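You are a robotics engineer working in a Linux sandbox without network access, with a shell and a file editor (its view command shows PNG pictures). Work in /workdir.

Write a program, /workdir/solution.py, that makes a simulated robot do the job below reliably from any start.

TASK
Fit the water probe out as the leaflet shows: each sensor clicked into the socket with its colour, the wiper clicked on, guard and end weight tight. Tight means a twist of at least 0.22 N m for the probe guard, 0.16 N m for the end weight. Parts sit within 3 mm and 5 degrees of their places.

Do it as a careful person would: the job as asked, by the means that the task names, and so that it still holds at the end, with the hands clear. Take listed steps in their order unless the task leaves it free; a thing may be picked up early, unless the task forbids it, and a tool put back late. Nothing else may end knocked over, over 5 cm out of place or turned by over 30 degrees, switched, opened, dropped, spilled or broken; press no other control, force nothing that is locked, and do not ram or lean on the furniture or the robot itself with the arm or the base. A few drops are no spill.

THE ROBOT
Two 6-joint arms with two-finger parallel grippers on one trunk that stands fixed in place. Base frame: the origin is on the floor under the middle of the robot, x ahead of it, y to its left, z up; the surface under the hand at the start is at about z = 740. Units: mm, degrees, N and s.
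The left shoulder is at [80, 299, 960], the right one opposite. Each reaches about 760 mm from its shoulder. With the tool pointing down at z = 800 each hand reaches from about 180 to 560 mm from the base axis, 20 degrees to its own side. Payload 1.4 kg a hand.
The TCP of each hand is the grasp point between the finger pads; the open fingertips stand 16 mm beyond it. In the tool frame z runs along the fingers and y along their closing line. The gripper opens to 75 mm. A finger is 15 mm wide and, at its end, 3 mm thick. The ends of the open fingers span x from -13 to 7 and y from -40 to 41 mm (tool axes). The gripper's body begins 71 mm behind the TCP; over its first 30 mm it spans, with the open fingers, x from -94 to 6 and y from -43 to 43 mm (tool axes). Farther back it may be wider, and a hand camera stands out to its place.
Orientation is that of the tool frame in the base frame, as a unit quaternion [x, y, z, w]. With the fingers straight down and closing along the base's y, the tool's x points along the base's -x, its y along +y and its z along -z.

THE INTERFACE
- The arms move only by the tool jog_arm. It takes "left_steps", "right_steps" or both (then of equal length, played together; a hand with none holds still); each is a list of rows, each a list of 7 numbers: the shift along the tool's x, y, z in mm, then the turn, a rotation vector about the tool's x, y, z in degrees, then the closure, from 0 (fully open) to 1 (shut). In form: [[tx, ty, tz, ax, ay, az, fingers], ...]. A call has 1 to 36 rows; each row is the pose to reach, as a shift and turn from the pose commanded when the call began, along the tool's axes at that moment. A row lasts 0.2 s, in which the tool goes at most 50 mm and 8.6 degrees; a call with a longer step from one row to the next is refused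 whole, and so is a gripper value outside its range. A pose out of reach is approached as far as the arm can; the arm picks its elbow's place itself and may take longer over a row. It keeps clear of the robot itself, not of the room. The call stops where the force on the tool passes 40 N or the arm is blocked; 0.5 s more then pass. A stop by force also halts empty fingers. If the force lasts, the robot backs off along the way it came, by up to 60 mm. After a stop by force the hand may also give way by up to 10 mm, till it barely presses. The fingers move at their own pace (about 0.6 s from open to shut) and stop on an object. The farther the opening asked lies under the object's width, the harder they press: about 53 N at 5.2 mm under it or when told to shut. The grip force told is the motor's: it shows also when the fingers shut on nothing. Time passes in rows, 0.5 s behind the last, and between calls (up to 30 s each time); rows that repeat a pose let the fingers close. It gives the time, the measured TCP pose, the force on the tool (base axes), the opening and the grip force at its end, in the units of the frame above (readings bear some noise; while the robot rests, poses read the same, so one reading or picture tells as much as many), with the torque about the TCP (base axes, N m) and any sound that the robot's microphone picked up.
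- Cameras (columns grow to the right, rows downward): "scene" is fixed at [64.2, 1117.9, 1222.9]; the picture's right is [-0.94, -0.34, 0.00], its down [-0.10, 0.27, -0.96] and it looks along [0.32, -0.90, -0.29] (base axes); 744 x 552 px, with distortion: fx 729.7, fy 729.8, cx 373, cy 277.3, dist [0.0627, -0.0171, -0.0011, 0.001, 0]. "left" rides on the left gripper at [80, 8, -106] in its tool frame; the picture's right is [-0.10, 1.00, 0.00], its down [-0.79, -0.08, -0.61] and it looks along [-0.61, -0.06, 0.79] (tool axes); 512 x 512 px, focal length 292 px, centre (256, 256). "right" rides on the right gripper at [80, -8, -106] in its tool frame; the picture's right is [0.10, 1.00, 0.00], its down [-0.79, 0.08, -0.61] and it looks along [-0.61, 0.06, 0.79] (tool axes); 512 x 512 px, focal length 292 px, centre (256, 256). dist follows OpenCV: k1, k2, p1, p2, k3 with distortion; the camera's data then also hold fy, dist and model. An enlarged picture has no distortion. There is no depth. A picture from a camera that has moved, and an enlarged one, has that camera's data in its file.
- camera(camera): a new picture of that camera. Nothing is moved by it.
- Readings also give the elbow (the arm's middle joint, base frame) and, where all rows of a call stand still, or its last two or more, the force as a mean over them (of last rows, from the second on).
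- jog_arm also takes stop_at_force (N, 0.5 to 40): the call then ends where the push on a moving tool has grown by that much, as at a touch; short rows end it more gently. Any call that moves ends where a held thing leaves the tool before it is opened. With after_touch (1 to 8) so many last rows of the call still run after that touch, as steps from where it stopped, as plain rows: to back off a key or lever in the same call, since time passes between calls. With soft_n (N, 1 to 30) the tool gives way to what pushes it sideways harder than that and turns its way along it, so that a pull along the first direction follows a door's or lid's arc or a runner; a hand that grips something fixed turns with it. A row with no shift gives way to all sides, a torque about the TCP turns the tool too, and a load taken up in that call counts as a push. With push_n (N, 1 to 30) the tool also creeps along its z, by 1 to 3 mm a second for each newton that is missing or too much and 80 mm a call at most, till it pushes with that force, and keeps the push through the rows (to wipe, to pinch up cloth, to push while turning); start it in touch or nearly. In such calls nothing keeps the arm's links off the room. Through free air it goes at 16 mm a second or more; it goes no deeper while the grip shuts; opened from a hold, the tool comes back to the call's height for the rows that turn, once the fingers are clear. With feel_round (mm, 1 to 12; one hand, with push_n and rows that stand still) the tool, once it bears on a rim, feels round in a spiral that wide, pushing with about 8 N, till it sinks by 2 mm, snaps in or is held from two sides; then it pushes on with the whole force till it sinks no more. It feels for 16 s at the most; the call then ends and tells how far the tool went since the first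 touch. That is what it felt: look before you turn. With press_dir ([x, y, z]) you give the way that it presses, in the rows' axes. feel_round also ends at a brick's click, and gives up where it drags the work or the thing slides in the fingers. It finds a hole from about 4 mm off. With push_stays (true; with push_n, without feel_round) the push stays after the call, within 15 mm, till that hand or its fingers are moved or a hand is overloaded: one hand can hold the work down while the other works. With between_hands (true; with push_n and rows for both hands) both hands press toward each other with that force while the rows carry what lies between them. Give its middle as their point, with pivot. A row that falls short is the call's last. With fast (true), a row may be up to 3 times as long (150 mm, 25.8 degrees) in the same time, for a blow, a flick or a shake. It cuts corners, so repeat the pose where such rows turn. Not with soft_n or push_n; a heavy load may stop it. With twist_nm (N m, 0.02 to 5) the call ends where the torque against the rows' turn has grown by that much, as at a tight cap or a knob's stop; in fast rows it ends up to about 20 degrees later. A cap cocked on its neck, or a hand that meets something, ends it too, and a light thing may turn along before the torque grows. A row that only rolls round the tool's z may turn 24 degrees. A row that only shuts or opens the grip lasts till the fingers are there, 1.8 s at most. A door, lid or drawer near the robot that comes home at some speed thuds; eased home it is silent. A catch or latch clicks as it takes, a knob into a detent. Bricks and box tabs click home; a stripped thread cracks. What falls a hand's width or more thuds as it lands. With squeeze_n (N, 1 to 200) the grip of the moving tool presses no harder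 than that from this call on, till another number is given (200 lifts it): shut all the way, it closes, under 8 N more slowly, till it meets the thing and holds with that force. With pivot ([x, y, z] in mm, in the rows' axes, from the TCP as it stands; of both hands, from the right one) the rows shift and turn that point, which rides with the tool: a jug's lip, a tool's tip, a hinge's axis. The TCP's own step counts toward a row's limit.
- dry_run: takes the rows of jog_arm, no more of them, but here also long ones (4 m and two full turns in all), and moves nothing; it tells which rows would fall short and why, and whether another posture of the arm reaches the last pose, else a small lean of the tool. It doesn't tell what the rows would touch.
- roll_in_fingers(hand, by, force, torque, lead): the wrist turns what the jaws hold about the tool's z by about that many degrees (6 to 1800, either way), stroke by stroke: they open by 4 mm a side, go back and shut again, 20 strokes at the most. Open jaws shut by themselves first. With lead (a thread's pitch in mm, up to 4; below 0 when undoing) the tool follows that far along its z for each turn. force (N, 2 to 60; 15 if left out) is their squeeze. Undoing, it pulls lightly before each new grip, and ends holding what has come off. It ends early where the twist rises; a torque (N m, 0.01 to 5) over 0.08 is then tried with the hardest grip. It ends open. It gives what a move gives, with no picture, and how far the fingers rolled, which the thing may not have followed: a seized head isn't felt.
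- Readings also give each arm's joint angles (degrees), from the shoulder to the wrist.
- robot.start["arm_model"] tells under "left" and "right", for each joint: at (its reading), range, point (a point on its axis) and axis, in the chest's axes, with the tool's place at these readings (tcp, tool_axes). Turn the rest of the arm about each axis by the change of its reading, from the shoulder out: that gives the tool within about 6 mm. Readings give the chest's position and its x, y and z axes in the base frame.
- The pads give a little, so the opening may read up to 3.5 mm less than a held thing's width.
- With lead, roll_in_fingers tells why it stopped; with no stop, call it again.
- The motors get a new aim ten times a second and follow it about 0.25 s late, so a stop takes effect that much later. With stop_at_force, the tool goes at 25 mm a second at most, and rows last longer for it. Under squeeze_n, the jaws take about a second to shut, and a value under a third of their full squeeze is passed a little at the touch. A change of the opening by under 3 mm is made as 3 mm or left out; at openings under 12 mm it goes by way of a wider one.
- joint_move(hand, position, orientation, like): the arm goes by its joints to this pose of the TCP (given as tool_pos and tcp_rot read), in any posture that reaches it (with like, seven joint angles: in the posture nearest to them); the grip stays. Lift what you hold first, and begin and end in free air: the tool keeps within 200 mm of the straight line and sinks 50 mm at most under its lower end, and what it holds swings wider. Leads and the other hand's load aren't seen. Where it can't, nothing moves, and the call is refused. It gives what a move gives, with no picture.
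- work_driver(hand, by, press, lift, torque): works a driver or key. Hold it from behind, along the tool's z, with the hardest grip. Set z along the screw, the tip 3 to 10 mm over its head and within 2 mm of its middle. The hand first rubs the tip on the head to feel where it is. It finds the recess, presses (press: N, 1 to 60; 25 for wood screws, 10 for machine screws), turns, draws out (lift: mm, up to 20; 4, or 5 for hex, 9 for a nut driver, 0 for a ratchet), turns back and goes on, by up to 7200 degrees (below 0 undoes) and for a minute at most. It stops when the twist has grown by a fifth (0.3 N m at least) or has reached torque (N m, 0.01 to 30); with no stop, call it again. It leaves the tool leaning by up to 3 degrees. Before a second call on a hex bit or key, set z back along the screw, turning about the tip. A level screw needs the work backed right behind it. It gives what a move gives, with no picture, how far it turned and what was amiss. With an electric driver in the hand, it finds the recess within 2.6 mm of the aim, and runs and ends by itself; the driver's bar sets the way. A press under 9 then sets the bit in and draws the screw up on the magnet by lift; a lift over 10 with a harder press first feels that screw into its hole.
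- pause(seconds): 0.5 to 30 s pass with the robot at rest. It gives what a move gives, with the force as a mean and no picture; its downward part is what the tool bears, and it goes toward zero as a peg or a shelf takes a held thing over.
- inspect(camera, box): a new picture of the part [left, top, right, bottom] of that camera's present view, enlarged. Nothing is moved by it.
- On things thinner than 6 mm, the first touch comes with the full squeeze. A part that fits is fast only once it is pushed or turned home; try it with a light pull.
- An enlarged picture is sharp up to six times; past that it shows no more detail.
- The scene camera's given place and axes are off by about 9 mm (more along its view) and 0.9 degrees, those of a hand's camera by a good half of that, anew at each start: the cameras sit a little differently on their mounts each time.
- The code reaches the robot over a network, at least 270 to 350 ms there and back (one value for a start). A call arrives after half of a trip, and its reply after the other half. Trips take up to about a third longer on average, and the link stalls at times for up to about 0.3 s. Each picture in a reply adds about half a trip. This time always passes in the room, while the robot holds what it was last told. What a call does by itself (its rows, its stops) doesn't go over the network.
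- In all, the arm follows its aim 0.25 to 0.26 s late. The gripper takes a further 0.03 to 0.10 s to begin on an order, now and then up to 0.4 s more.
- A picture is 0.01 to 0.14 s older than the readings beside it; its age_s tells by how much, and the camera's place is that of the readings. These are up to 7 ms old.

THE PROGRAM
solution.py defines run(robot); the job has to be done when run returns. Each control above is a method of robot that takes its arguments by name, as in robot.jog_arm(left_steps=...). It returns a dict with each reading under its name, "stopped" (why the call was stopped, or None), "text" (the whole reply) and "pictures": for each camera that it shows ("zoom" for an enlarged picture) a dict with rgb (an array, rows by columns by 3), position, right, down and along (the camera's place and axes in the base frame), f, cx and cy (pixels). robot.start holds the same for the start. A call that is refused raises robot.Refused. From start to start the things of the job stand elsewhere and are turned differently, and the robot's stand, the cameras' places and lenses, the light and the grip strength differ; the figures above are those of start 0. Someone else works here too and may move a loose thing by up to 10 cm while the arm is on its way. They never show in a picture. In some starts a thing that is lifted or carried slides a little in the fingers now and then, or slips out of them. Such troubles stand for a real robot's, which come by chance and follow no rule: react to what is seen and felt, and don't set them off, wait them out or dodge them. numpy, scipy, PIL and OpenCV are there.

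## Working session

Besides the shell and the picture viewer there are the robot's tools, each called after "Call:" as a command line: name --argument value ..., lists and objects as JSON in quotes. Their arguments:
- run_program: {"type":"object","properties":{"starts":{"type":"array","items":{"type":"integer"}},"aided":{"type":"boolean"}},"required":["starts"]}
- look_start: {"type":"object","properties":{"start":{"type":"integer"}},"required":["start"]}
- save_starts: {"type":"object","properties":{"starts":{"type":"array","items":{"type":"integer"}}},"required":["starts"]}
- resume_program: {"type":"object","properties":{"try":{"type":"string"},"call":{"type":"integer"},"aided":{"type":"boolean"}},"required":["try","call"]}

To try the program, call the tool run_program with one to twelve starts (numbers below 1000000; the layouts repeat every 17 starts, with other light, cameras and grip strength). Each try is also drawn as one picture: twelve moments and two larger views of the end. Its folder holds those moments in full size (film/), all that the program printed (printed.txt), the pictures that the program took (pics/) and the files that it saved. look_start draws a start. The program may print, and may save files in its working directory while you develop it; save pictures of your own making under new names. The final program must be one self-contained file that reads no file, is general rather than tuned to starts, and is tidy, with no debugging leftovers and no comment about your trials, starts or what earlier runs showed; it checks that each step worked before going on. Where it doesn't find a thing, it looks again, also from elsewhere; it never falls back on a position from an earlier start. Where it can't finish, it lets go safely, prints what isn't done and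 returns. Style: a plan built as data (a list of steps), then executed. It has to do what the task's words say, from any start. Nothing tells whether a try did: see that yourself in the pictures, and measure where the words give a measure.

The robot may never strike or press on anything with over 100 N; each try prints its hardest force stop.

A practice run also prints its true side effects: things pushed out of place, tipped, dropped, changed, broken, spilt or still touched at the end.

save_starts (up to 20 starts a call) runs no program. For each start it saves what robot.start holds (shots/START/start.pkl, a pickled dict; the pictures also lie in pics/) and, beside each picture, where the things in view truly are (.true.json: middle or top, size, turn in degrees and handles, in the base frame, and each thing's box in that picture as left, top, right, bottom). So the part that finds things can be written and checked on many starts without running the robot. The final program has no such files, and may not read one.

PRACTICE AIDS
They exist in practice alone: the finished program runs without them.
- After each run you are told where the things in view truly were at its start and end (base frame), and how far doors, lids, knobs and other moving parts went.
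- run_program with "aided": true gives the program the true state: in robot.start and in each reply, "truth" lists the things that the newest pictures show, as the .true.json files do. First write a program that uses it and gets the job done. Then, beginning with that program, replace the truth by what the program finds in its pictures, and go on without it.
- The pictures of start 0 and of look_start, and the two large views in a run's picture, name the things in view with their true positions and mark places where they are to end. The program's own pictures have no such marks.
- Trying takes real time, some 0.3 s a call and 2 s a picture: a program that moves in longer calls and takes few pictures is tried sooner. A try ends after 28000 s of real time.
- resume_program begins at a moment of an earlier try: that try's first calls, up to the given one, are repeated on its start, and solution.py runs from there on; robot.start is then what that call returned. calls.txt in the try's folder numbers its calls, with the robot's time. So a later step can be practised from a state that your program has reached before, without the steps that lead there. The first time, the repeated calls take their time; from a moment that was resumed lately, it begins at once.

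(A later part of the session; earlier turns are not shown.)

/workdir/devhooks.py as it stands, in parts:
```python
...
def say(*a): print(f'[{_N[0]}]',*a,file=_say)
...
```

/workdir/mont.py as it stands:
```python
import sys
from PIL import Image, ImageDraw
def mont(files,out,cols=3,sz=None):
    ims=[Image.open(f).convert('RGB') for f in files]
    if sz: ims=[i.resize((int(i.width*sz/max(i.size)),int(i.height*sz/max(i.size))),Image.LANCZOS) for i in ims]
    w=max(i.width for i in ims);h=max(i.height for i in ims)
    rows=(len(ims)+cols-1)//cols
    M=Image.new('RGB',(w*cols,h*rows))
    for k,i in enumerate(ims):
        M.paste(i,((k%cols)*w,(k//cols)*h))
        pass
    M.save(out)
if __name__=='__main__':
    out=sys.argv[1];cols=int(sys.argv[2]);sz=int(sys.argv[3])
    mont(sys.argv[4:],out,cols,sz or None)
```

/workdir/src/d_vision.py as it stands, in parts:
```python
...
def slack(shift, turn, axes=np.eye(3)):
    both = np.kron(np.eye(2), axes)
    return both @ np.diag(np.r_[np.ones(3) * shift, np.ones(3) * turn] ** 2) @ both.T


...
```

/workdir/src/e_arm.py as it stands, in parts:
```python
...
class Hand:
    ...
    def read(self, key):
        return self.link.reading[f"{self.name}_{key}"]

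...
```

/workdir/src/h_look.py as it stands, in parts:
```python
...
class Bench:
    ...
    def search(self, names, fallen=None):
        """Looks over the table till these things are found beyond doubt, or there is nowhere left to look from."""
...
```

View /workdir/tmp/m.png

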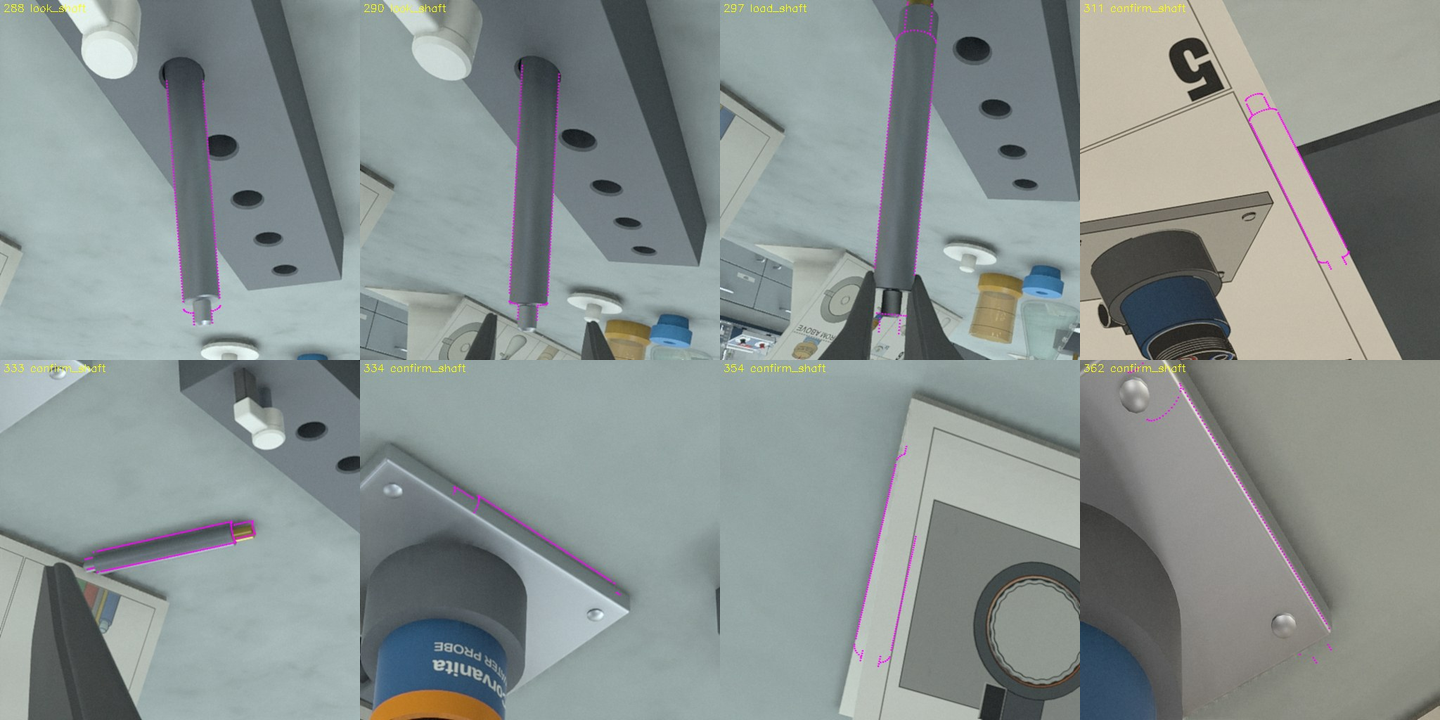

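```bash
cd /workdir && cat > st_slack.py <<'E'
import glob,re
for d in sorted(glob.glob('/workdir/runs/0[3-9]*')):
    try: L=open(d+'/say.txt').read().split('\n')
    except: continue
    part='';held=False;ev=[]
    for l in L:
        m=re.search(r'\] STEP (\w+ \w+)',l)
        if m: part=m.group(1)
        if '] gripped' in l: held=True; w=float(l.split()[2]); k=0; continue
        m=re.search(r'gap ([\d.]+)/([\d.]+)',l)
        if held and m:
            k+=1
            if 'squeeze_n' in l or float(m.group(1))>w+3: held=False
            elif 'left the tool' in l: ev.append(f'{part}:slip@{k}'); held=False
            elif float(m.group(2))<8: ev.append(f'{part}:slack@{k}')
    if ev: print(d[14:],ev[:6])
E
python3 st_slack.py; d=runs/068_start76/dbg; python3 mont.py tmp/m.png 4 360 $d/0457_look* $d/0480_look* $d/0535_conf* $d/0549_look*
```

```text
038_start17 ['probe guard:slack@2', 'probe guard:slip@3']
051_start24 ['end weight:slip@3']
052_start18 ['probe guard:slip@2']
065_start65 ['end weight:slip@2']
065_start72 ['end weight:slip@3']
065_start75 ['probe guard:slack@2', 'probe guard:slack@114']
066_start75 ['blue sensor:slack@1', 'probe guard:slip@2']
066_start76 ['wiper shaft:slip@2']
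068_start76 ['wiper shaft:slack@1', 'wiper shaft:slip@3']
```

View /workdir/tmp/m.png

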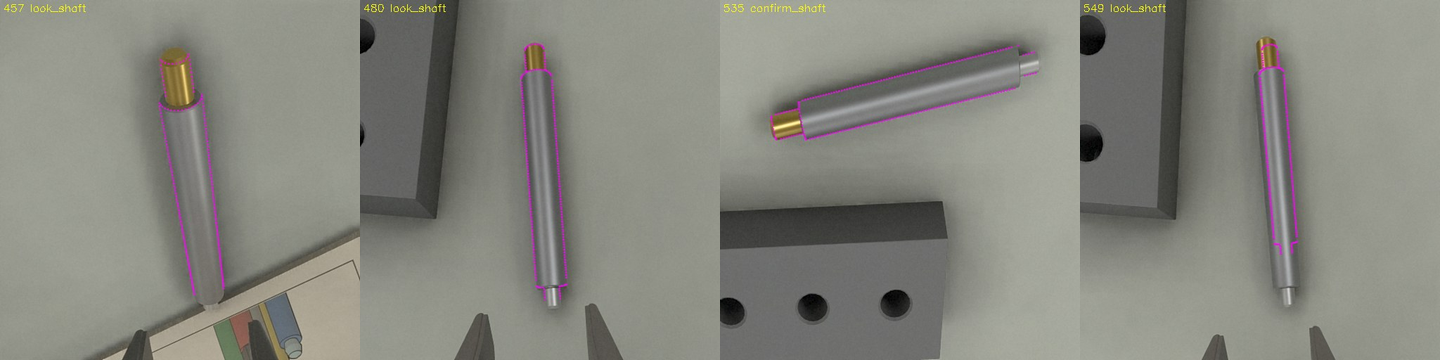

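```bash
cd /workdir && wc -l src/*.py && cat src/g_kit.py src/h_look.py
```

```text
   118 src/a_geom.py
   187 src/b_shapes.py
   113 src/c_parts.py
   253 src/d_vision.py
   252 src/e_arm.py
   105 src/f_room.py
   109 src/g_kit.py
   224 src/h_look.py
   114 src/i_plan.py
   189 src/j_handle.py
   352 src/k_fit.py
    52 src/l_main.py
  2068 total


# ------------------------------------------------------------------ the things and how they are handled

LEAFLET, HOLDER, PROBE = "leaflet", "sensor holder", "probe"
RING, SHAFT, BRUSH, GUARD, WEIGHT = "bumper ring", "wiper shaft", "wiper brush", "probe guard", "end weight"
SENSORS = [f"{colour} sensor" for colour in COLOURS]
RODS = [*SENSORS, SHAFT]
PARTS = [RING, *RODS, BRUSH, GUARD, WEIGHT]
LOOSE = [HOLDER, *PARTS, LEAFLET]
HOLE_DEPTH = 22


def standing(azimuths=(0,), height=0):
    return [upright(UP * (TABLE + height), azimuth) for azimuth in azimuths]


def lying(radius, length, step):
    return [pointing(UP * (TABLE + radius) - length / 2 * heading(azimuth), heading(azimuth))
            for azimuth in range(0, 180, step)]


def leaning(at):
    """The poses into which a rod can lean that stands upright at this pose in a hole of the holder."""
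    return [turned(at, lean * heading(azimuth), along(at, HOLE_DEPTH))
            for lean, step in ((5.5, 90), (11, 45)) for azimuth in range(0, 360, step)]


class Grip:
    """A way to hold a part: its point at this height, over the spot (x, y), lies between the pads, depth beyond
    the TCP. The fingers are raised by pitch from pointing down its axis. cost ranks the grips."""

    def __init__(self, height, pitch, opening, depth=11.5, azimuth=0, spot=(0, 0), cost=0):
        self.tool = pitched(vec(*spot, height), azimuth, pitch) @ pose((-1, 0, -depth))
        self.opening, self.cost = opening, cost


class Kind:
    """A kind of thing. rests are its poses on the table and stowed those in the holder; a search tries them
    every grain (mm), by the outline of its cue."""

    def __init__(self, shape, rests, grain, cue=None, stowed=()):
        self.shape, self.rests, self.grain, self.cue, self.stowed = shape, rests, grain, cue, stowed
        self.middle = (shape.skin().min(0) + shape.skin().max(0)) / 2


class Part(Kind):
    """A thing to be fitted. seat is its place on the probe. On its way down it enters something narrow at each of
    the gates, below blind it hides the probe from the camera, it is let down to rest without force, and the fingers
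    leave it at let_go (all in mm above the seat).
    It can be fitted with any of its grips, and carried with those of carries too. A round part may be
    held and seated at any turn about its axis. skews are the turns in which it may come to sit askew."""

    def __init__(self, *kind, seat, gates, rest, grips, carries=(), let_go=0, blind=0, squeeze=200, is_round=True,
                 skews=()):
        super().__init__(*kind)
        self.seat, self.gates, self.rest, self.let_go, self.blind = seat, gates, rest, let_go, blind
        self.grips, self.carries, self.squeeze, self.is_round = grips, [*grips, *carries], squeeze, is_round
        self.skews = [vec(0, 0, 0), *skews]
        self.spins = [upright((0, 0, 0), spin) for spin in (range(0, 360, 5) if is_round else [0])]


class Screw(Part):
    """A part that is screwed home with one of its wrenches (grips) till the twist (N m) is reached."""

    def __init__(self, *kind, twist, wrenches, **part):
        super().__init__(*kind, **part)
        self.twist, self.wrenches = twist, wrenches


def rod(shape, length, cue, socket, height, gates):
    """A sensor or the wiper shaft. The shallow grips take it from the table."""
    deep = [Grip(height, pitch, 25, 8, cost=abs(pitch - 48) / 3) for pitch in (48, 40, 58)]
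    shallow = [Grip(height - 7, pitch, 25, depth, cost=pitch / 6) for pitch, depth in ((50, 17), (60, 15.6), (72, 14))]
    across = [Grip(length / 2, way * (90 + lean), 25, 11.7 + abs(lean) / 8)
              for way in (-1, 1) for lean in (0, -20, 20, -40, 40)]
    return Part(shape, lying(6, length, 10) + standing(height=-0.8) + standing(height=25), 4, cue, standing(height=4),
                seat=pose((*socket, -12)), gates=gates, rest=1, grips=deep + shallow, carries=across)


KINDS = {
    PROBE: Kind(probe_shape(False), standing(height=PROBE_HEIGHT), 8, CUES["blue"]),
    LEAFLET: Kind(leaflet_shape(), standing(range(-140, -20, 4)), 10),
    HOLDER: Kind(holder_shape(), standing(range(0, 180, 8)), 9, DARK),
    RING: Part(ring_shape(), standing(), 5, CUES["orange"], seat=pose((0, 0, -25)), gates=[25], rest=21, let_go=22,
               squeeze=25, skews=[6.5 * heading(azimuth) for azimuth in range(0, 360, 45)],
               grips=[Grip(11.9, pitch, 22, spot=(0, side * 27.6), cost=abs(pitch - 45) / 1.5)
                      for pitch in (45, 50, 54, 35) for side in (-1, 1)]),
    **{name: rod(sensor_shape(colour), 78, CUES[colour], SOCKETS[colour], 66, [12])
       for name, colour in zip(SENSORS, COLOURS)},
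    SHAFT: rod(shaft_shape(), 102, None, (0, 0), 90, [78, 12]),
    BRUSH: Part(brush_shape(), [], 3, None, standing(range(0, 360, 15), 26), seat=upright((0, 0, 67.3), 180),
                gates=[7.8], rest=1, is_round=False, skews=[-8 * UP, 8 * UP],
                grips=[Grip(23, pitch, 34, 11, azimuth, cost=10 * (azimuth != 180))
                       for pitch in (48, 58) for azimuth in (0, -14, 14, 180)]
                + [Grip(23, pitch, 46, 11, azimuth, spot=(7, 0), cost=3)
                   for pitch in (48, 58) for azimuth in (-90, 90)]),
    GUARD: Screw(guard_shape(), lying(29, 132, 12) + standing(), 8, DARK, seat=pose((0, 0, -14)), gates=[110, 80, 14],
                 rest=6, blind=40, twist=0.22, wrenches=[Grip(15, 80, 75, 4), Grip(15, 75, 75, 5, cost=2)],
                 grips=[Grip(15, pitch, 75, depth, cost=abs(pitch - 80) / 4 + depth / 2 - 2)
                        for pitch in (60, 70, 80, 90, 100) for depth in (4, 9)],
                 carries=[Grip(height, pitch, 75, depth, cost=depth / 2) for height in (13, 114) for depth in (4, 11)
                          for pitch in (-130, -110, -90, -75, -67, -58, -45, 50, 70, 90, 110, 130)]),
    WEIGHT: Screw(weight_shape(), standing(), 4, None, seat=pose((0, 0, 110)), gates=[8], rest=6, twist=0.16,
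                  wrenches=[Grip(19, 70, 75, 8), Grip(19, 80, 75, 8, cost=1), Grip(19, 60, 75, 9, cost=2)],
                  grips=[Grip(17, pitch, 75, cost=abs(pitch - 47) / 3) for pitch in (47, 52, 40)],
                  carries=[Grip(17, pitch, 75) for pitch in (30, 15, 0)]),
}
TAMPS = [Grip(21, pitch, 54, 16) for pitch in (35, 45, 55)]


# ------------------------------------------------------------------ finding the things

def lookout(hand, turn, out=210, pitch=25):
    """A pose from which the hand's camera overlooks the table, turned outward by so many degrees."""
    return pitched(arm_base(hand.side) + out * heading(turn * hand.side) + 115 * UP, turn * hand.side, pitch)


def around(body, margin=0):
    skin = apply(body.pose, body.shape.skin())
    return np.vstack([skin + margin * way for way in (*np.eye(3), *-np.eye(3))])


def levelled(at, middle):
    """The pose turned about its middle till its axis is upright or level, whichever is nearer."""
    axis = np.sign(at[2, 2]) * UP if abs(at[2, 2]) > 0.7 else unit(at[:3, 2] * (1, 1, 0))
    return turned(at, swing(at[:3, 2], axis), apply(at, middle))


def shows_sockets(view, at):
    """Whether the picture shows all sockets of a probe at this pose, and their colours suit no other turn of it."""
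    rings = view.project(apply(at, [[vec(*spot, 0) + 6.3 * heading(azimuth) for azimuth in range(0, 360, 30)]
                                    for spot in SOCKETS.values()]))
    tones = np.median(sample(view.tone, rings), axis=1)
    tints = tones / tones.mean(1, keepdims=True)
    cues = np.array([CUES[colour] for colour in SOCKETS])
    this, *others = (((tints - tints.mean(0)) * np.roll(cues, turns, axis=0)).sum() for turns in range(4))
    return view.contains(rings).all() and this > max(others) + 0.2


class Bench:
    """The two hands and what they know of the bench."""

    def __init__(self, robot):
        self.link, self.room = Link(robot), Room({"trunk": Body(trunk_shape(), pose())})
        self.hands, self.things, self.fitted, self.failed = self.link.hands, self.room.things, [], []

    def miss(self, name):
        """Takes the thing off the list of what stands where. Returns its last pose."""
        return self.things.pop(name).pose

    def seat_of(self, name):
        return self.things[PROBE].pose @ KINDS[name].seat

    def is_on_seat(self, name, highest):
        if name not in self.things:
            return False
        off = (inv(self.seat_of(name)) @ self.things[name].pose)[:3, 3]
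        return norm(off[:2]) < 3 and -2 < off[2] < highest

    def is_on_table(self, name):
        thing = self.things[name]
        return apply(thing.pose, thing.shape.skin())[:, 2].min() < TABLE + 3 and (
            name not in RODS or thing.pose[2, 2] < 0.5)

    def travel(self, hand, goal, **options):
        """Takes the tool to the goal by a free way, after parking the other hand."""
        for other in self.hands:
            if other is not hand and norm(other.tool[:3, 3] - lookout(other, 50)[:3, 3]) > 20:
                self.drive(other, lookout(other, 50))
        self.drive(hand, goal, **options)

    def drive(self, hand, goal, **options):
        load = None if hand.load is None else apply(hand.held, KINDS[hand.load].shape.skin())
        for _ in range(3):
            gap = max(hand.gap, 75 * (1 - hand.closure))
            route = self.room.route(hand, goal, gap, load) or self.room.route(hand, goal, gap, load, margin=7)
            if route is None:
                raise Trouble(f"the {hand.name} hand finds no free way")
            if not hand.go(*route, **options):
                return
        raise Trouble(f"the {hand.name} arm is held up")

    def overviews(self):
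        """Pictures of the table from one lookout after another."""
        left, right = self.hands
        for hand, *place in ((left, -35), (left, 0), (right, -35), (right, 0), (right, -25, 370, 33),
                             (left, -25, 370, 33), (left, 35), (left, 10, 370, 33), (right, 10, 370, 33),
                             (right, 30), (right, -55, 330, 33), (left, -55, 330, 33)):
            self.travel(hand, lookout(hand, *place))
            yield hand, hand.wide_view()

    def sight_probe(self, hand, radius, depths=(0,)):
        """Looks at the probe, which also shows how the hand truly points."""
        probe = self.things[PROBE]
        seen = Body(probe.shape, probe.pose, slack(radius, radius / 6))
        view = hand.view(around(Body(KINDS[PROBE].shape, probe.pose), radius / 2))
        view.blockers += self.room.others(PROBE)
        score = settle(view, seen, radius, depths=depths)
        dump("probe", view, [seen]); say("probe", round(score, 2), seen.pose[:3, 3])  # DEV
        if score > 0.6:
            probe.pose = self.link.reconcile(hand, seen.pose)
            say("offsets", hand.offsets, probe.pose[:3, 3], azimuth_of(probe.pose[:3, 0]))  # DEV
        return score > 0.6

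    def find_probe(self):
        kind, shape = KINDS[PROBE], probe_shape()
        for hand, wide in self.overviews():
            found = scan(wide, kind.shape, kind.rests, (450, 100), 600, kind.grain, kind.cue)
            for score, at in itertools.islice(found, 3):
                if score < 0.25:
                    break
                body = Body(kind.shape, at, slack(25, 4))
                view = hand.view(around(body, 25))
                settle(view, body, 25, depths=(-45, -30, -15, 0, 15, 30, 45))
                trials = [Body(shape, body.pose @ upright((0, 0, 0), turn), slack(4, 5)) for turn in range(0, 360, 8)]
                body = max(trials, key=lambda trial: view.agreement(trial, within=1.2)[0])
                score = settle(view, body, 4)
                dump("find", view, [body]); say("find probe", round(score, 2), body.pose[:3, 3], shows_sockets(view, body.pose))  # DEV
                if score > 0.7 and shows_sockets(view, body.pose):
                    self.things[PROBE] = Body(shape, self.link.reconcile(hand, body.pose))
                    return
        raise Trouble("the probe is not to be seen")

    def get_bearings(self):
        """Finds the probe, and by it and by the fingers how each hand and its camera truly sit."""
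        for hand in self.hands:
            for turn in (0, 25, -25, 50):
                self.drive(hand, lookout(hand, turn))
                if hand.measure_mount() > 0.6:
                    break
        self.find_probe()
        for hand in self.hands:
            for turn, pitch, back in ((0, 25, 200), (-35, 55, 30), (0, 40, 40), (35, 55, 30)):
                top = self.things[PROBE].pose[:3, 3]
                azimuth = azimuth_of(top - arm_base(hand.side)) + turn
                poses = [pitched(top + 90 * UP - (back + more) * heading(azimuth), azimuth, pitch - more / 8)
                         for more in range(0, 200, 20)]
                easy = self.room.ease(hand, poses, 75) > 22
                if easy.any():
                    self.travel(hand, poses[easy.argmax()])
                    self.sight_probe(hand, 12 if len(hand.sightings) > 1 else 40, (-20, 0, 20))

    def is_clear(self, name, at, *but):
        """Whether the thing, at this pose, would keep out of the known things but these."""
        skins = [(body.shape, apply(inv(body.pose) @ at, KINDS[name].shape.skin())) for body in self.room.others(*but)]
        return all(shape.distance(skin).min() > -6 and norm(skin.mean(0) - shape.skin().mean(0)) > 22
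                   for shape, skin in skins)

    def candidates(self, wide, name, fallen):
        """Places in this picture at which the thing may be. What belongs in the holder is looked for on the table
        only if it is the one that may have fallen."""
        kind, middle, holder = KINDS[name], self.things[PROBE].pose[:3, 3], self.things.get(HOLDER)

        def best(rests, middle, radius, is_possible):
            found = scan(wide, kind.shape, rests, middle, radius, kind.grain, kind.cue)
            likely = itertools.takewhile(lambda trial: trial[0] > 0.22, found)
            return itertools.islice((at for _, at in likely if is_possible(at)), 2)

        if holder and kind.stowed:
            rests = kind.stowed + leaning(kind.stowed[0]) * (name == fallen and name in RODS)
            yield from best(rests, holder.pose[:3, 3], 110, lambda at: self.is_clear(name, at, HOLDER)
                            and (abs(along(inv(holder.pose) @ at, HOLE_DEPTH))[:2] < (105, 9)).all())
        if name == fallen or not kind.stowed:
            for _, rests in itertools.groupby(kind.rests, lambda at: name == fallen and round(at[2, 3])):
                yield from best(list(rests), middle, 480, lambda at: self.is_clear(name, at)
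                                and wide.is_blank(Body(kind.shape, at)))

    def measure(self, view, name, at, radius, tilt, doubt, enough):
        """Finds a thing within radius (mm) of this pose. With this doubt, one that lies may point the other way,
        and a rod in the holder may lean. Returns the agreement, which counts less where the share of the thing that
        shows is under enough, and the pose."""
        kind = KINDS[name]
        view.blockers += self.room.others(name)

        def trial(start, tilt, weight=1):
            body = Body(kind.shape, start, slack((radius / 2, radius / 2, radius / 3), (tilt, tilt, 8)))
            settle(view, body, radius, depths=(-radius / 2, 0, radius / 2))
            share, count = view.agreement(body)
            shown = count / max(len(view.outline(body, whole=True)[0]), 1)
            return weight * share * min(1, shown / enough), body.pose

        trials = [trial(at, tilt)]
        if doubt and abs(at[2, 2]) < 0.5:
            trials += [trial(turned(at, (end + turn) * UP, apply(at, kind.middle)), tilt, doubt if end else 1)
                       for end in (0, 180) for turn in (-10, -5, 0, 5, 10) if end or turn]
        elif doubt and name in RODS and trials[0][0] < 0.88:
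            trials += [trial(lean, 2.5, 0.92) for lean in leaning(levelled(at, HOLE_DEPTH * UP))]
        return max(trials, key=lambda trial: trial[0])

    def confirm(self, hand, name, at):
        """Looks closely at a place where a thing may be. Returns the agreement and the pose."""
        kind = KINDS[name]
        view = hand.view(around(Body(kind.shape, at), 2 * kind.grain))
        score, seen = self.measure(view, name, at, 2.5 * kind.grain, 1, doubt=1, enough=0.5)
        rise = (apply(seen, kind.middle) - apply(at, kind.middle))[2]
        note("confirm", view, [Body(kind.shape, seen)], hand, name, round(score, 2), apply(seen, kind.middle).round(), round(rise), true_rel(name), at=at)  # DEV
        if score < 0.5 or abs(rise) > 12 or not view.is_blank(Body(kind.shape, seen)):
            return 0, at
        ray = view.outline(Body(kind.shape, seen))[0].mean(0) - view.eye
        seen = levelled(shifted(seen, -rise * ray / ray[2]), kind.middle)
        return score * self.is_clear(name, seen, HOLDER), seen

    def search(self, names, fallen=None):
        """Looks over the table till these things are found beyond doubt, or there is nowhere left to look from."""
        best = dict.fromkeys(names, (0.55, None))
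        for name in names:
            self.things.pop(name, None)
        for hand, wide in self.overviews():
            for name in (name for name in names if name not in self.things):
                wide.blockers[1:] = self.room.others()
                for at in self.candidates(wide, name, fallen):
                    best[name] = max(best[name], self.confirm(hand, name, at), key=lambda trial: trial[0])
                    if best[name][0] > 0.72 and name != fallen:
                        break
                if best[name][0] > 0.72 + 0.1 * (name == fallen):
                    self.things[name] = Body(KINDS[name].shape, best[name][1])
            if all(name in self.things for name in names):
                return
        self.things.update({name: Body(KINDS[name].shape, at) for name, (_, at) in best.items() if at is not None})

    def bare_table(self):
        """Charts where the table is bare, but for the known things. Returns a test for points over it."""
        spots = np.insert(10.0 * np.indices((90, 160)).reshape(2, -1).T - (0, 800), 2, TABLE, axis=1)
        by_thing = np.any([body.shape.distance(apply(inv(body.pose), spots + 15 * UP)) < 30
                           for body in self.room.others("trunk")], axis=0)
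        votes = np.where(by_thing, 99.0, -0.5)
        for _, wide in itertools.islice(self.overviews(), 10):
            pixels = wide.project(spots)
            shown = wide.contains(pixels, 8) & (wide.depth(spots) > 50) & ~wide.hidden(spots, self.room.others())
            votes += shown * np.where(wide.like_table(pixels), 1, -1)
        bare = cv2.erode((votes > 0).reshape(90, 160).astype(np.uint8), np.ones((7, 7)), borderValue=0)
        return lambda points: sample(bare, (points[None, :, 1::-1] + (800, 0)) / 10)[0] > 0
```

```bash
cd /workdir && cat src/i_plan.py src/j_handle.py
```

```text
# ------------------------------------------------------------------ choosing hands and grips

HANDY = 10


class Choice:
    """A hand, a grip and the tool pose that takes it, with how comfortable that is and where it is to lead."""

    def __init__(self, ease, hand, grip, tool, goal=None):
        self.ease, self.hand, self.grip, self.tool, self.goal = ease, hand, grip, tool, goal


def backed(tools, back, lift):
    """Tool poses drawn back along the level part of the fingers, and lifted."""
    tools = np.array(tools)
    tools[..., :3, 3] += lift * UP - back * tools[..., :3, 2] * (1, 1, 0)
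    return tools


def best_of(choices, failed=()):
    """The most comfortable choice. A hand and grip count less for each time that they are listed as failed."""
    return max((choice for choice in choices if choice.ease > 0), default=None,
               key=lambda choice: choice.ease * 0.6 ** failed.count((choice.hand, choice.grip)))


def holding(room, hand, name, at, grip, lifts=(30, 60), in_sight=True, near=None):
    """The best way for this hand to hold the part with this grip at a pose, and to go up from there, turned little
    from the tool pose near. The arm is stiffest where the fingers point straight away from its base."""
    part, room = KINDS[name], room.but(name)
    tools = np.array([at @ spin @ grip.tool for spin in part.spins])
    tools = tools[(arm_posture(hand.side, tools, hand.offsets)[0] > 3) & (abs(tools[:, 2, 1]) < 0.6)]
    if near is not None:
        tools = tools[tools[:, :3, 1] @ near[:3, 1] > np.cos(np.radians(14))] if KINDS[name].is_round else tools
    if not len(tools):
        return Choice(-99, hand, grip, None)
    ease = room.plus(name, Body(part.shape, at)).ease(hand, tools, grip.opening)
    for lift in lifts:
        free = ease > 0
        if free.any():
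            ease[free] = np.minimum(ease[free], room.ease(hand, backed(tools[free], 0, lift), grip.opening))
    share = 1 - abs(tools[:, 2, 1]) - 0.3 * abs(tools[:, :3, 1] @ unit((at[:3, 3] - arm_base(hand.side)) * (1, 1, 0)))
    if in_sight:
        eyes = backed(tools, 25, 25) @ vec(80, 8 * hand.side, -106, 1)
        share *= np.where(room.screened(apply(at, part.middle) + 4 * UP, eyes[:, :3]), 0.3, 1)
    ease = np.where(ease > 0, ease * share, ease + share - 1)
    return Choice(ease.max(), hand, grip, tools[ease.argmax()])


def seating(room, hand, name, grip):
    part = KINDS[name]
    lowest = room.things[PROBE].pose @ part.seat @ pose((0, 0, part.let_go))
    return holding(room, hand, name, lowest, grip, (part.gates[0] / 2, part.gates[0] + 20), False)


def picks(room, hands, name, at, seatings):
    """The ways to take the part from this pose that also let it be fitted. seatings caches the latter."""
    for hand in hands:
        for grip in KINDS[name].grips:
            if (hand, grip) not in seatings:
                seatings[hand, grip] = seating(room, hand, name, grip).ease
            if seatings[hand, grip] > 0:
                choice = holding(room, hand, name, at, grip)
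                low, high = sorted((choice.ease, seatings[hand, grip]))
                choice.ease = low * (0.8 + high / 120) * (1 - grip.cost / 30)
                yield choice


def free_places(room, name, at, is_bare):
    """Poses on bare table in which the part keeps clear of the other things, the handiest first,
    each with the effort of getting there."""
    part, others = KINDS[name], room.others(name)
    middle = apply(at, part.middle)
    turns = range(-180, 180, 30) if not part.is_round or at[2, 2] < 0.5 else [0]
    moves = [(norm((x, y)) / 30 + abs(turn) / 60, vec(x, y, 0), turn)
             for x in range(-300, 101, 50) for y in range(-250, 251, 50) for turn in turns]
    for effort, shift, turn in sorted(moves, key=lambda move: move[0]):
        place = shifted(turned(at, turn * UP, middle), shift)
        skin = apply(place, part.shape.skin())
        if is_bare(skin).all() and all(body.shape.distance(apply(inv(body.pose), skin)).min() > 30 for body in others):
            yield place, effort


def stagings(room, hands, name, at, is_bare, seatings):
    """Ways to carry the part to a pose on the table from which it can be taken to be fitted."""
    carries = [holding(room, hand, name, at, grip) for hand in hands for grip in KINDS[name].carries]
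    carries = sorted((carry for carry in carries if carry.ease > 0), key=lambda carry: carry.grip.cost - carry.ease)
    for place, effort in free_places(room, name, at, is_bare) if carries else ():
        onward = best_of(picks(room, hands, name, place, seatings))
        if onward is None or onward.ease < HANDY:
            continue
        for carry in carries[:12]:
            tools = [shifted(place @ inv(at) @ carry.tool, lift * UP) for lift in (0, 30, 60)]
            ease = min(room.but(name).ease(carry.hand, tools, carry.grip.opening).min(), carry.ease, 1.4 * onward.ease)
            if ease > 0:
                yield Choice(ease * (1 - (carry.grip.cost + effort) / 50), carry.hand, carry.grip, carry.tool, place)


def sweeps(room, hands, name, working):
    """The ways to screw the part home: each with the tool pose at which a stroke begins, and the stroke's angle."""
    part, home = KINDS[name], room.things[PROBE].pose @ KINDS[name].seat
    room, seat = room.plus(name, Body(part.shape, home)), home[:3, 3]
    for hand in hands:
        for grip in part.wrenches:
            ahead = azimuth_of(seat - arm_base(hand.side))
            tools = np.array([upright(seat, ahead + turn) @ grip.tool for turn in range(55, -56, -5)])
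            ease = room.ease(hand, tools, 75)
            for least in (16, 6):
                edges = np.flatnonzero(np.diff(np.r_[0, ease > least, 0]))
                for first, end in zip(edges[::2], edges[1::2]):
                    angle = 5 * (end - 1 - first)
                    merit = angle - 90 + 4 * least - 5 * grip.cost + 15 * (hand is working)
                    yield Choice(merit, hand, grip, tools[first], angle)


# ------------------------------------------------------------------ picking up and putting down

TOUCH = 4.5
PINCH = 9


def fit_in_grip(view, part, at, tool, tilt=0.8):
    """Fits a part that the pads hold at about this pose. Returns the agreement, the points tried and the pose."""
    lever = np.eye(6)
    lever[:3, 3:] = np.radians(np.cross(np.eye(3), at[:3, 3] - along(tool, PINCH)).T)
    seen = Body(part.shape, at, lever @ slack((1, 0.3, 1), (tilt, 3, tilt), tool[:3, :3]) @ lever.T
                + slack(0, (0, 0, 0 if part.is_round else 3), at[:3, :3]))
    settle(view, seen, 3)
    return (*view.agreement(seen), seen.pose)


def find_in_grip(view, part, at, tool):
    """Like fit_in_grip, for a part that may have slid and swung far from this pose."""
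    pinch, trials = along(tool, PINCH), []
    shifts = np.array([(x, 0, z) for x in range(-16, 17, 2) for z in range(-10, 21, 2)]) @ tool[:3, :3].T
    for angle in range(-60, 61, 5):
        swung = turned(at, angle * tool[:3, 1], pinch)
        points, _, normal, cues = view.outline(Body(part.shape, swung))
        if len(points) >= 40:
            some, scale = slice(None, None, 1 + len(points) // 120), view.f / np.median(view.depth(points))
            pixels = view.project(points[some] + shifts[:, None])
            scores = edge_score(view, pixels, normal[None, some], cues[some], 0.7 * scale).mean(1)
            trials.append((scores.max() * len(points) ** 0.15, shifted(swung, shifts[scores.argmax()])))

    def merit(result):
        score, count, moved = *result[:2], result[2] @ inv(at)
        return (score - 0.3 - norm(apply(moved, pinch) - pinch) / 150 - norm(rotvec_of(moved)) / 500) * np.sqrt(count)

    likeliest = [swung for _, swung in sorted(trials, key=lambda trial: -trial[0])[:6]]
    return max((fit_in_grip(view, part, trial, tool, 3) for trial in (at, *likeliest)), key=merit)


class Handler(Bench):
    """Picks parts up, carries them and lets them down."""

    def reach(self, hand, goal, within=0.8, tries=3):
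        """A short move. What friction leaves undone is made up for by coming once more from the same side."""
        run_up = shifted(goal, 8 * unit((hand.tool - goal)[:3, 3]))
        for again in range(tries):
            stopped = hand.go(run_up, run_up, goal, stride=8) if again else hand.go(goal, stride=10)
            say("reach", again, (hand.tool - goal)[:3, 3])  # DEV
            if stopped or norm(hand.tool[:3, 3] - goal[:3, 3]) < within:
                return

    def lower(self, hand, goal, step=5):
        """Takes the command straight down to the goal. Ends at a touch: the tool stays behind, or the force grows."""
        hand.aim, before = hand.tool, hand.force
        while hand.aim[2, 3] > goal[2, 3] + 0.1:
            drift = (goal - hand.tool)[:3, 3] * (1, 1, 0)
            drop = min(step, hand.aim[2, 3] - goal[2, 3])
            if hand.move(shifted(hand.aim, 0.4 * drift - drop * UP), stride=4):
                return
            if hand.tool[2, 3] > hand.aim[2, 3] + TOUCH or hand.force[2] > before[2] + 15:
                return hand.ease_off()

    def look_at(self, hand, name, radius):
        """Measures a thing anew within radius (mm) of its place. Returns whether it is there."""
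        thing = self.things[name]
        view = hand.view(around(thing, radius / 2))
        score, seen = self.measure(view, name, thing.pose, radius, 1.5, doubt=0.92 * (radius > 9), enough=0.28)
        note("look", view, [Body(thing.shape, seen)], hand, name, round(score, 2), seen[:3, 3], (seen - thing.pose)[:3, 3], rotvec_of(seen @ inv(thing.pose)), true_rel(name))  # DEV
        if score > 0.55:
            thing.pose = seen
        return score > 0.55

    def view_of_load(self, hand, margin):
        view = hand.view(around(Body(KINDS[hand.load].shape, hand.load_pose), margin))
        view.blockers += self.room.others()
        return view

    def look_at_load(self, hand, view=None):
        """Measures how the load sits in the fingers. A heavy one that has slid or swung far is not held well."""
        part, tool, view = KINDS[hand.load], hand.tool, view or self.view_of_load(hand, 0)
        score, count, seen = fit_in_grip(view, part, hand.load_pose, tool)
        if count < 40:
            return
        if score < 0.78:
            view = self.view_of_load(hand, 18)
            score, count, seen = find_in_grip(view, part, hand.load_pose, tool)
            say("wide")  # DEV
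        note("load", view, [Body(part.shape, seen)], hand, hand.load, round(score, 2), (inv(tool) @ seen - hand.held)[:3, 3], rotvec_of(inv(tool) @ seen @ inv(hand.held)), count)  # DEV
        if score > 0.5:
            hand.held = inv(tool) @ seen
        shift, turn = norm((hand.held - hand.taken)[:3, 3]), norm(rotvec_of(hand.held @ inv(hand.taken)))
        if isinstance(part, Screw) and (score <= 0.5 or shift > 5 or turn > 6):
            raise Trouble(f"the {hand.load} has slid in the fingers")

    def stand_off(self, choice, name, back, lift):
        """A pose back from the grip, with a free way to it, from which the camera sees the part well."""
        hand, thing = choice.hand, self.things[name]

        def merit(stand):
            way = self.room.ease(hand, line_of(choice.tool, stand, 10, 90), choice.grip.opening)
            lens = hand.lens(stand)
            seen = len(lens.outline(thing, self.room.others())[0]) / len(lens.outline(thing, whole=True)[0])
            return min(way.min(), 0) + min(way[-1], 15) / 15 + min(seen, 0.7) - (stand - choice.tool)[2, 3] / 300

        return max((backed(choice.tool, share * back, lift + more) for more in (0, 15, 40) for share in (1, 0.5, 0)),
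                   key=merit)

    def pick(self, name, choice):
        hand, grip, part = choice.hand, choice.grip, KINDS[name]
        hand.closure = 1 - grip.opening / 75
        for radius, back, lift in ((25, 45, 60), (6, 25, 15)):
            self.travel(hand, self.stand_off(choice, name, back, lift))
            if not self.look_at(hand, name, 6 if self.is_on_seat(name, 30) else radius):
                self.miss(name)
                raise Trouble(f"the {name} is not where it was")
            choice = holding(self.room, hand, name, self.things[name].pose, grip, near=choice.tool)
            if choice.ease < -2.5:
                raise Trouble(f"the {name} cannot be reached")
        stand = hand.tool
        self.reach(hand, choice.tool)
        hand.set_gap(0, squeeze_n=part.squeeze)
        say("gripped", hand.gap, (inv(choice.tool) @ hand.tool)[:3, 3])  # DEV
        if hand.gap < 1.5:
            hand.set_gap(grip.opening, squeeze_n=200)
            hand.go(stand)
            raise Trouble(f"the fingers missed the {name}")
        miss = (inv(hand.tool) @ choice.tool)[:3, 3] * (1, 0, 1)
        hand.origin = self.miss(name)
        hand.held = hand.taken = shifted(inv(choice.tool) @ hand.origin, miss)
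        hand.load, hand.grip, hand.width = name, grip, hand.gap
        line = hand.tool
        for lift in (12, 42):
            hand.go(shifted(line, lift * UP), stride=10)
        self.look_at_load(hand)

    def let_go(self, hand, at, opening=None):
        """Opens the fingers, leaving the load at this pose, and takes them away."""
        self.things[hand.load], hand.load = Body(KINDS[hand.load].shape, at), None
        hand.set_gap(opening or hand.grip.opening, squeeze_n=200)
        self.withdraw(hand)

    def withdraw(self, hand):
        """Takes the open fingers away from what they are next to."""
        gap, tool = hand.gap, hand.tool
        aways = [backed(tool, back, lift) for back, lift in ((25, 20), (10, 30), (0, 30), (45, 5))]
        hand.go(max(aways, key=lambda away: self.room.ease(hand, line_of(tool, away, 10, 90), gap).round().sum()),
                stride=12)

    def put_down(self, hand, place):
        """Lets the load down on the table, in this pose."""
        goal = place @ inv(hand.held)
        self.travel(hand, shifted(goal, 40 * UP))
        with contextlib.suppress(Trouble):
            self.look_at_load(hand)
        middle = KINDS[hand.load].middle
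        level = levelled(hand.load_pose, middle)
        place = shifted(level, apply(place, middle) - apply(level, middle))
        goal = place @ inv(hand.held)
        self.reach(hand, shifted(goal, 10 * UP))
        self.lower(hand, shifted(goal, -8 * UP), step=3)
        hand.ease_off()
        self.let_go(hand, place)

    def take(self, name):
        """Picks the part up so that it can be fitted, after setting it down more handily if need be."""
        for hand in self.hands:
            if hand.load == name:
                return hand
        seatings = {}
        for staged in range(3):
            at = self.things[name].pose
            choice = best_of(picks(self.room, self.hands, name, at, seatings), self.failed)
            if choice is None or choice.ease < HANDY and not staged and self.is_on_table(name):
                ways = stagings(self.room, self.hands, name, at, self.bare_table(), seatings)
                choice = best_of(itertools.islice(ways, 40), self.failed) or choice
            if choice is None:
                break
            say("choice", name, choice.hand.name, KINDS[name].carries.index(choice.grip), round(choice.ease), choice.goal is not None)  # DEV
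            try:
                self.pick(name, choice)
            except Trouble:
                if name in self.things:
                    self.failed.append((choice.hand, choice.grip))
                raise
            if choice.goal is None:
                return choice.hand
            self.put_down(choice.hand, choice.goal)
        self.miss(name)
        raise Trouble(f"neither hand can take the {name}")
```

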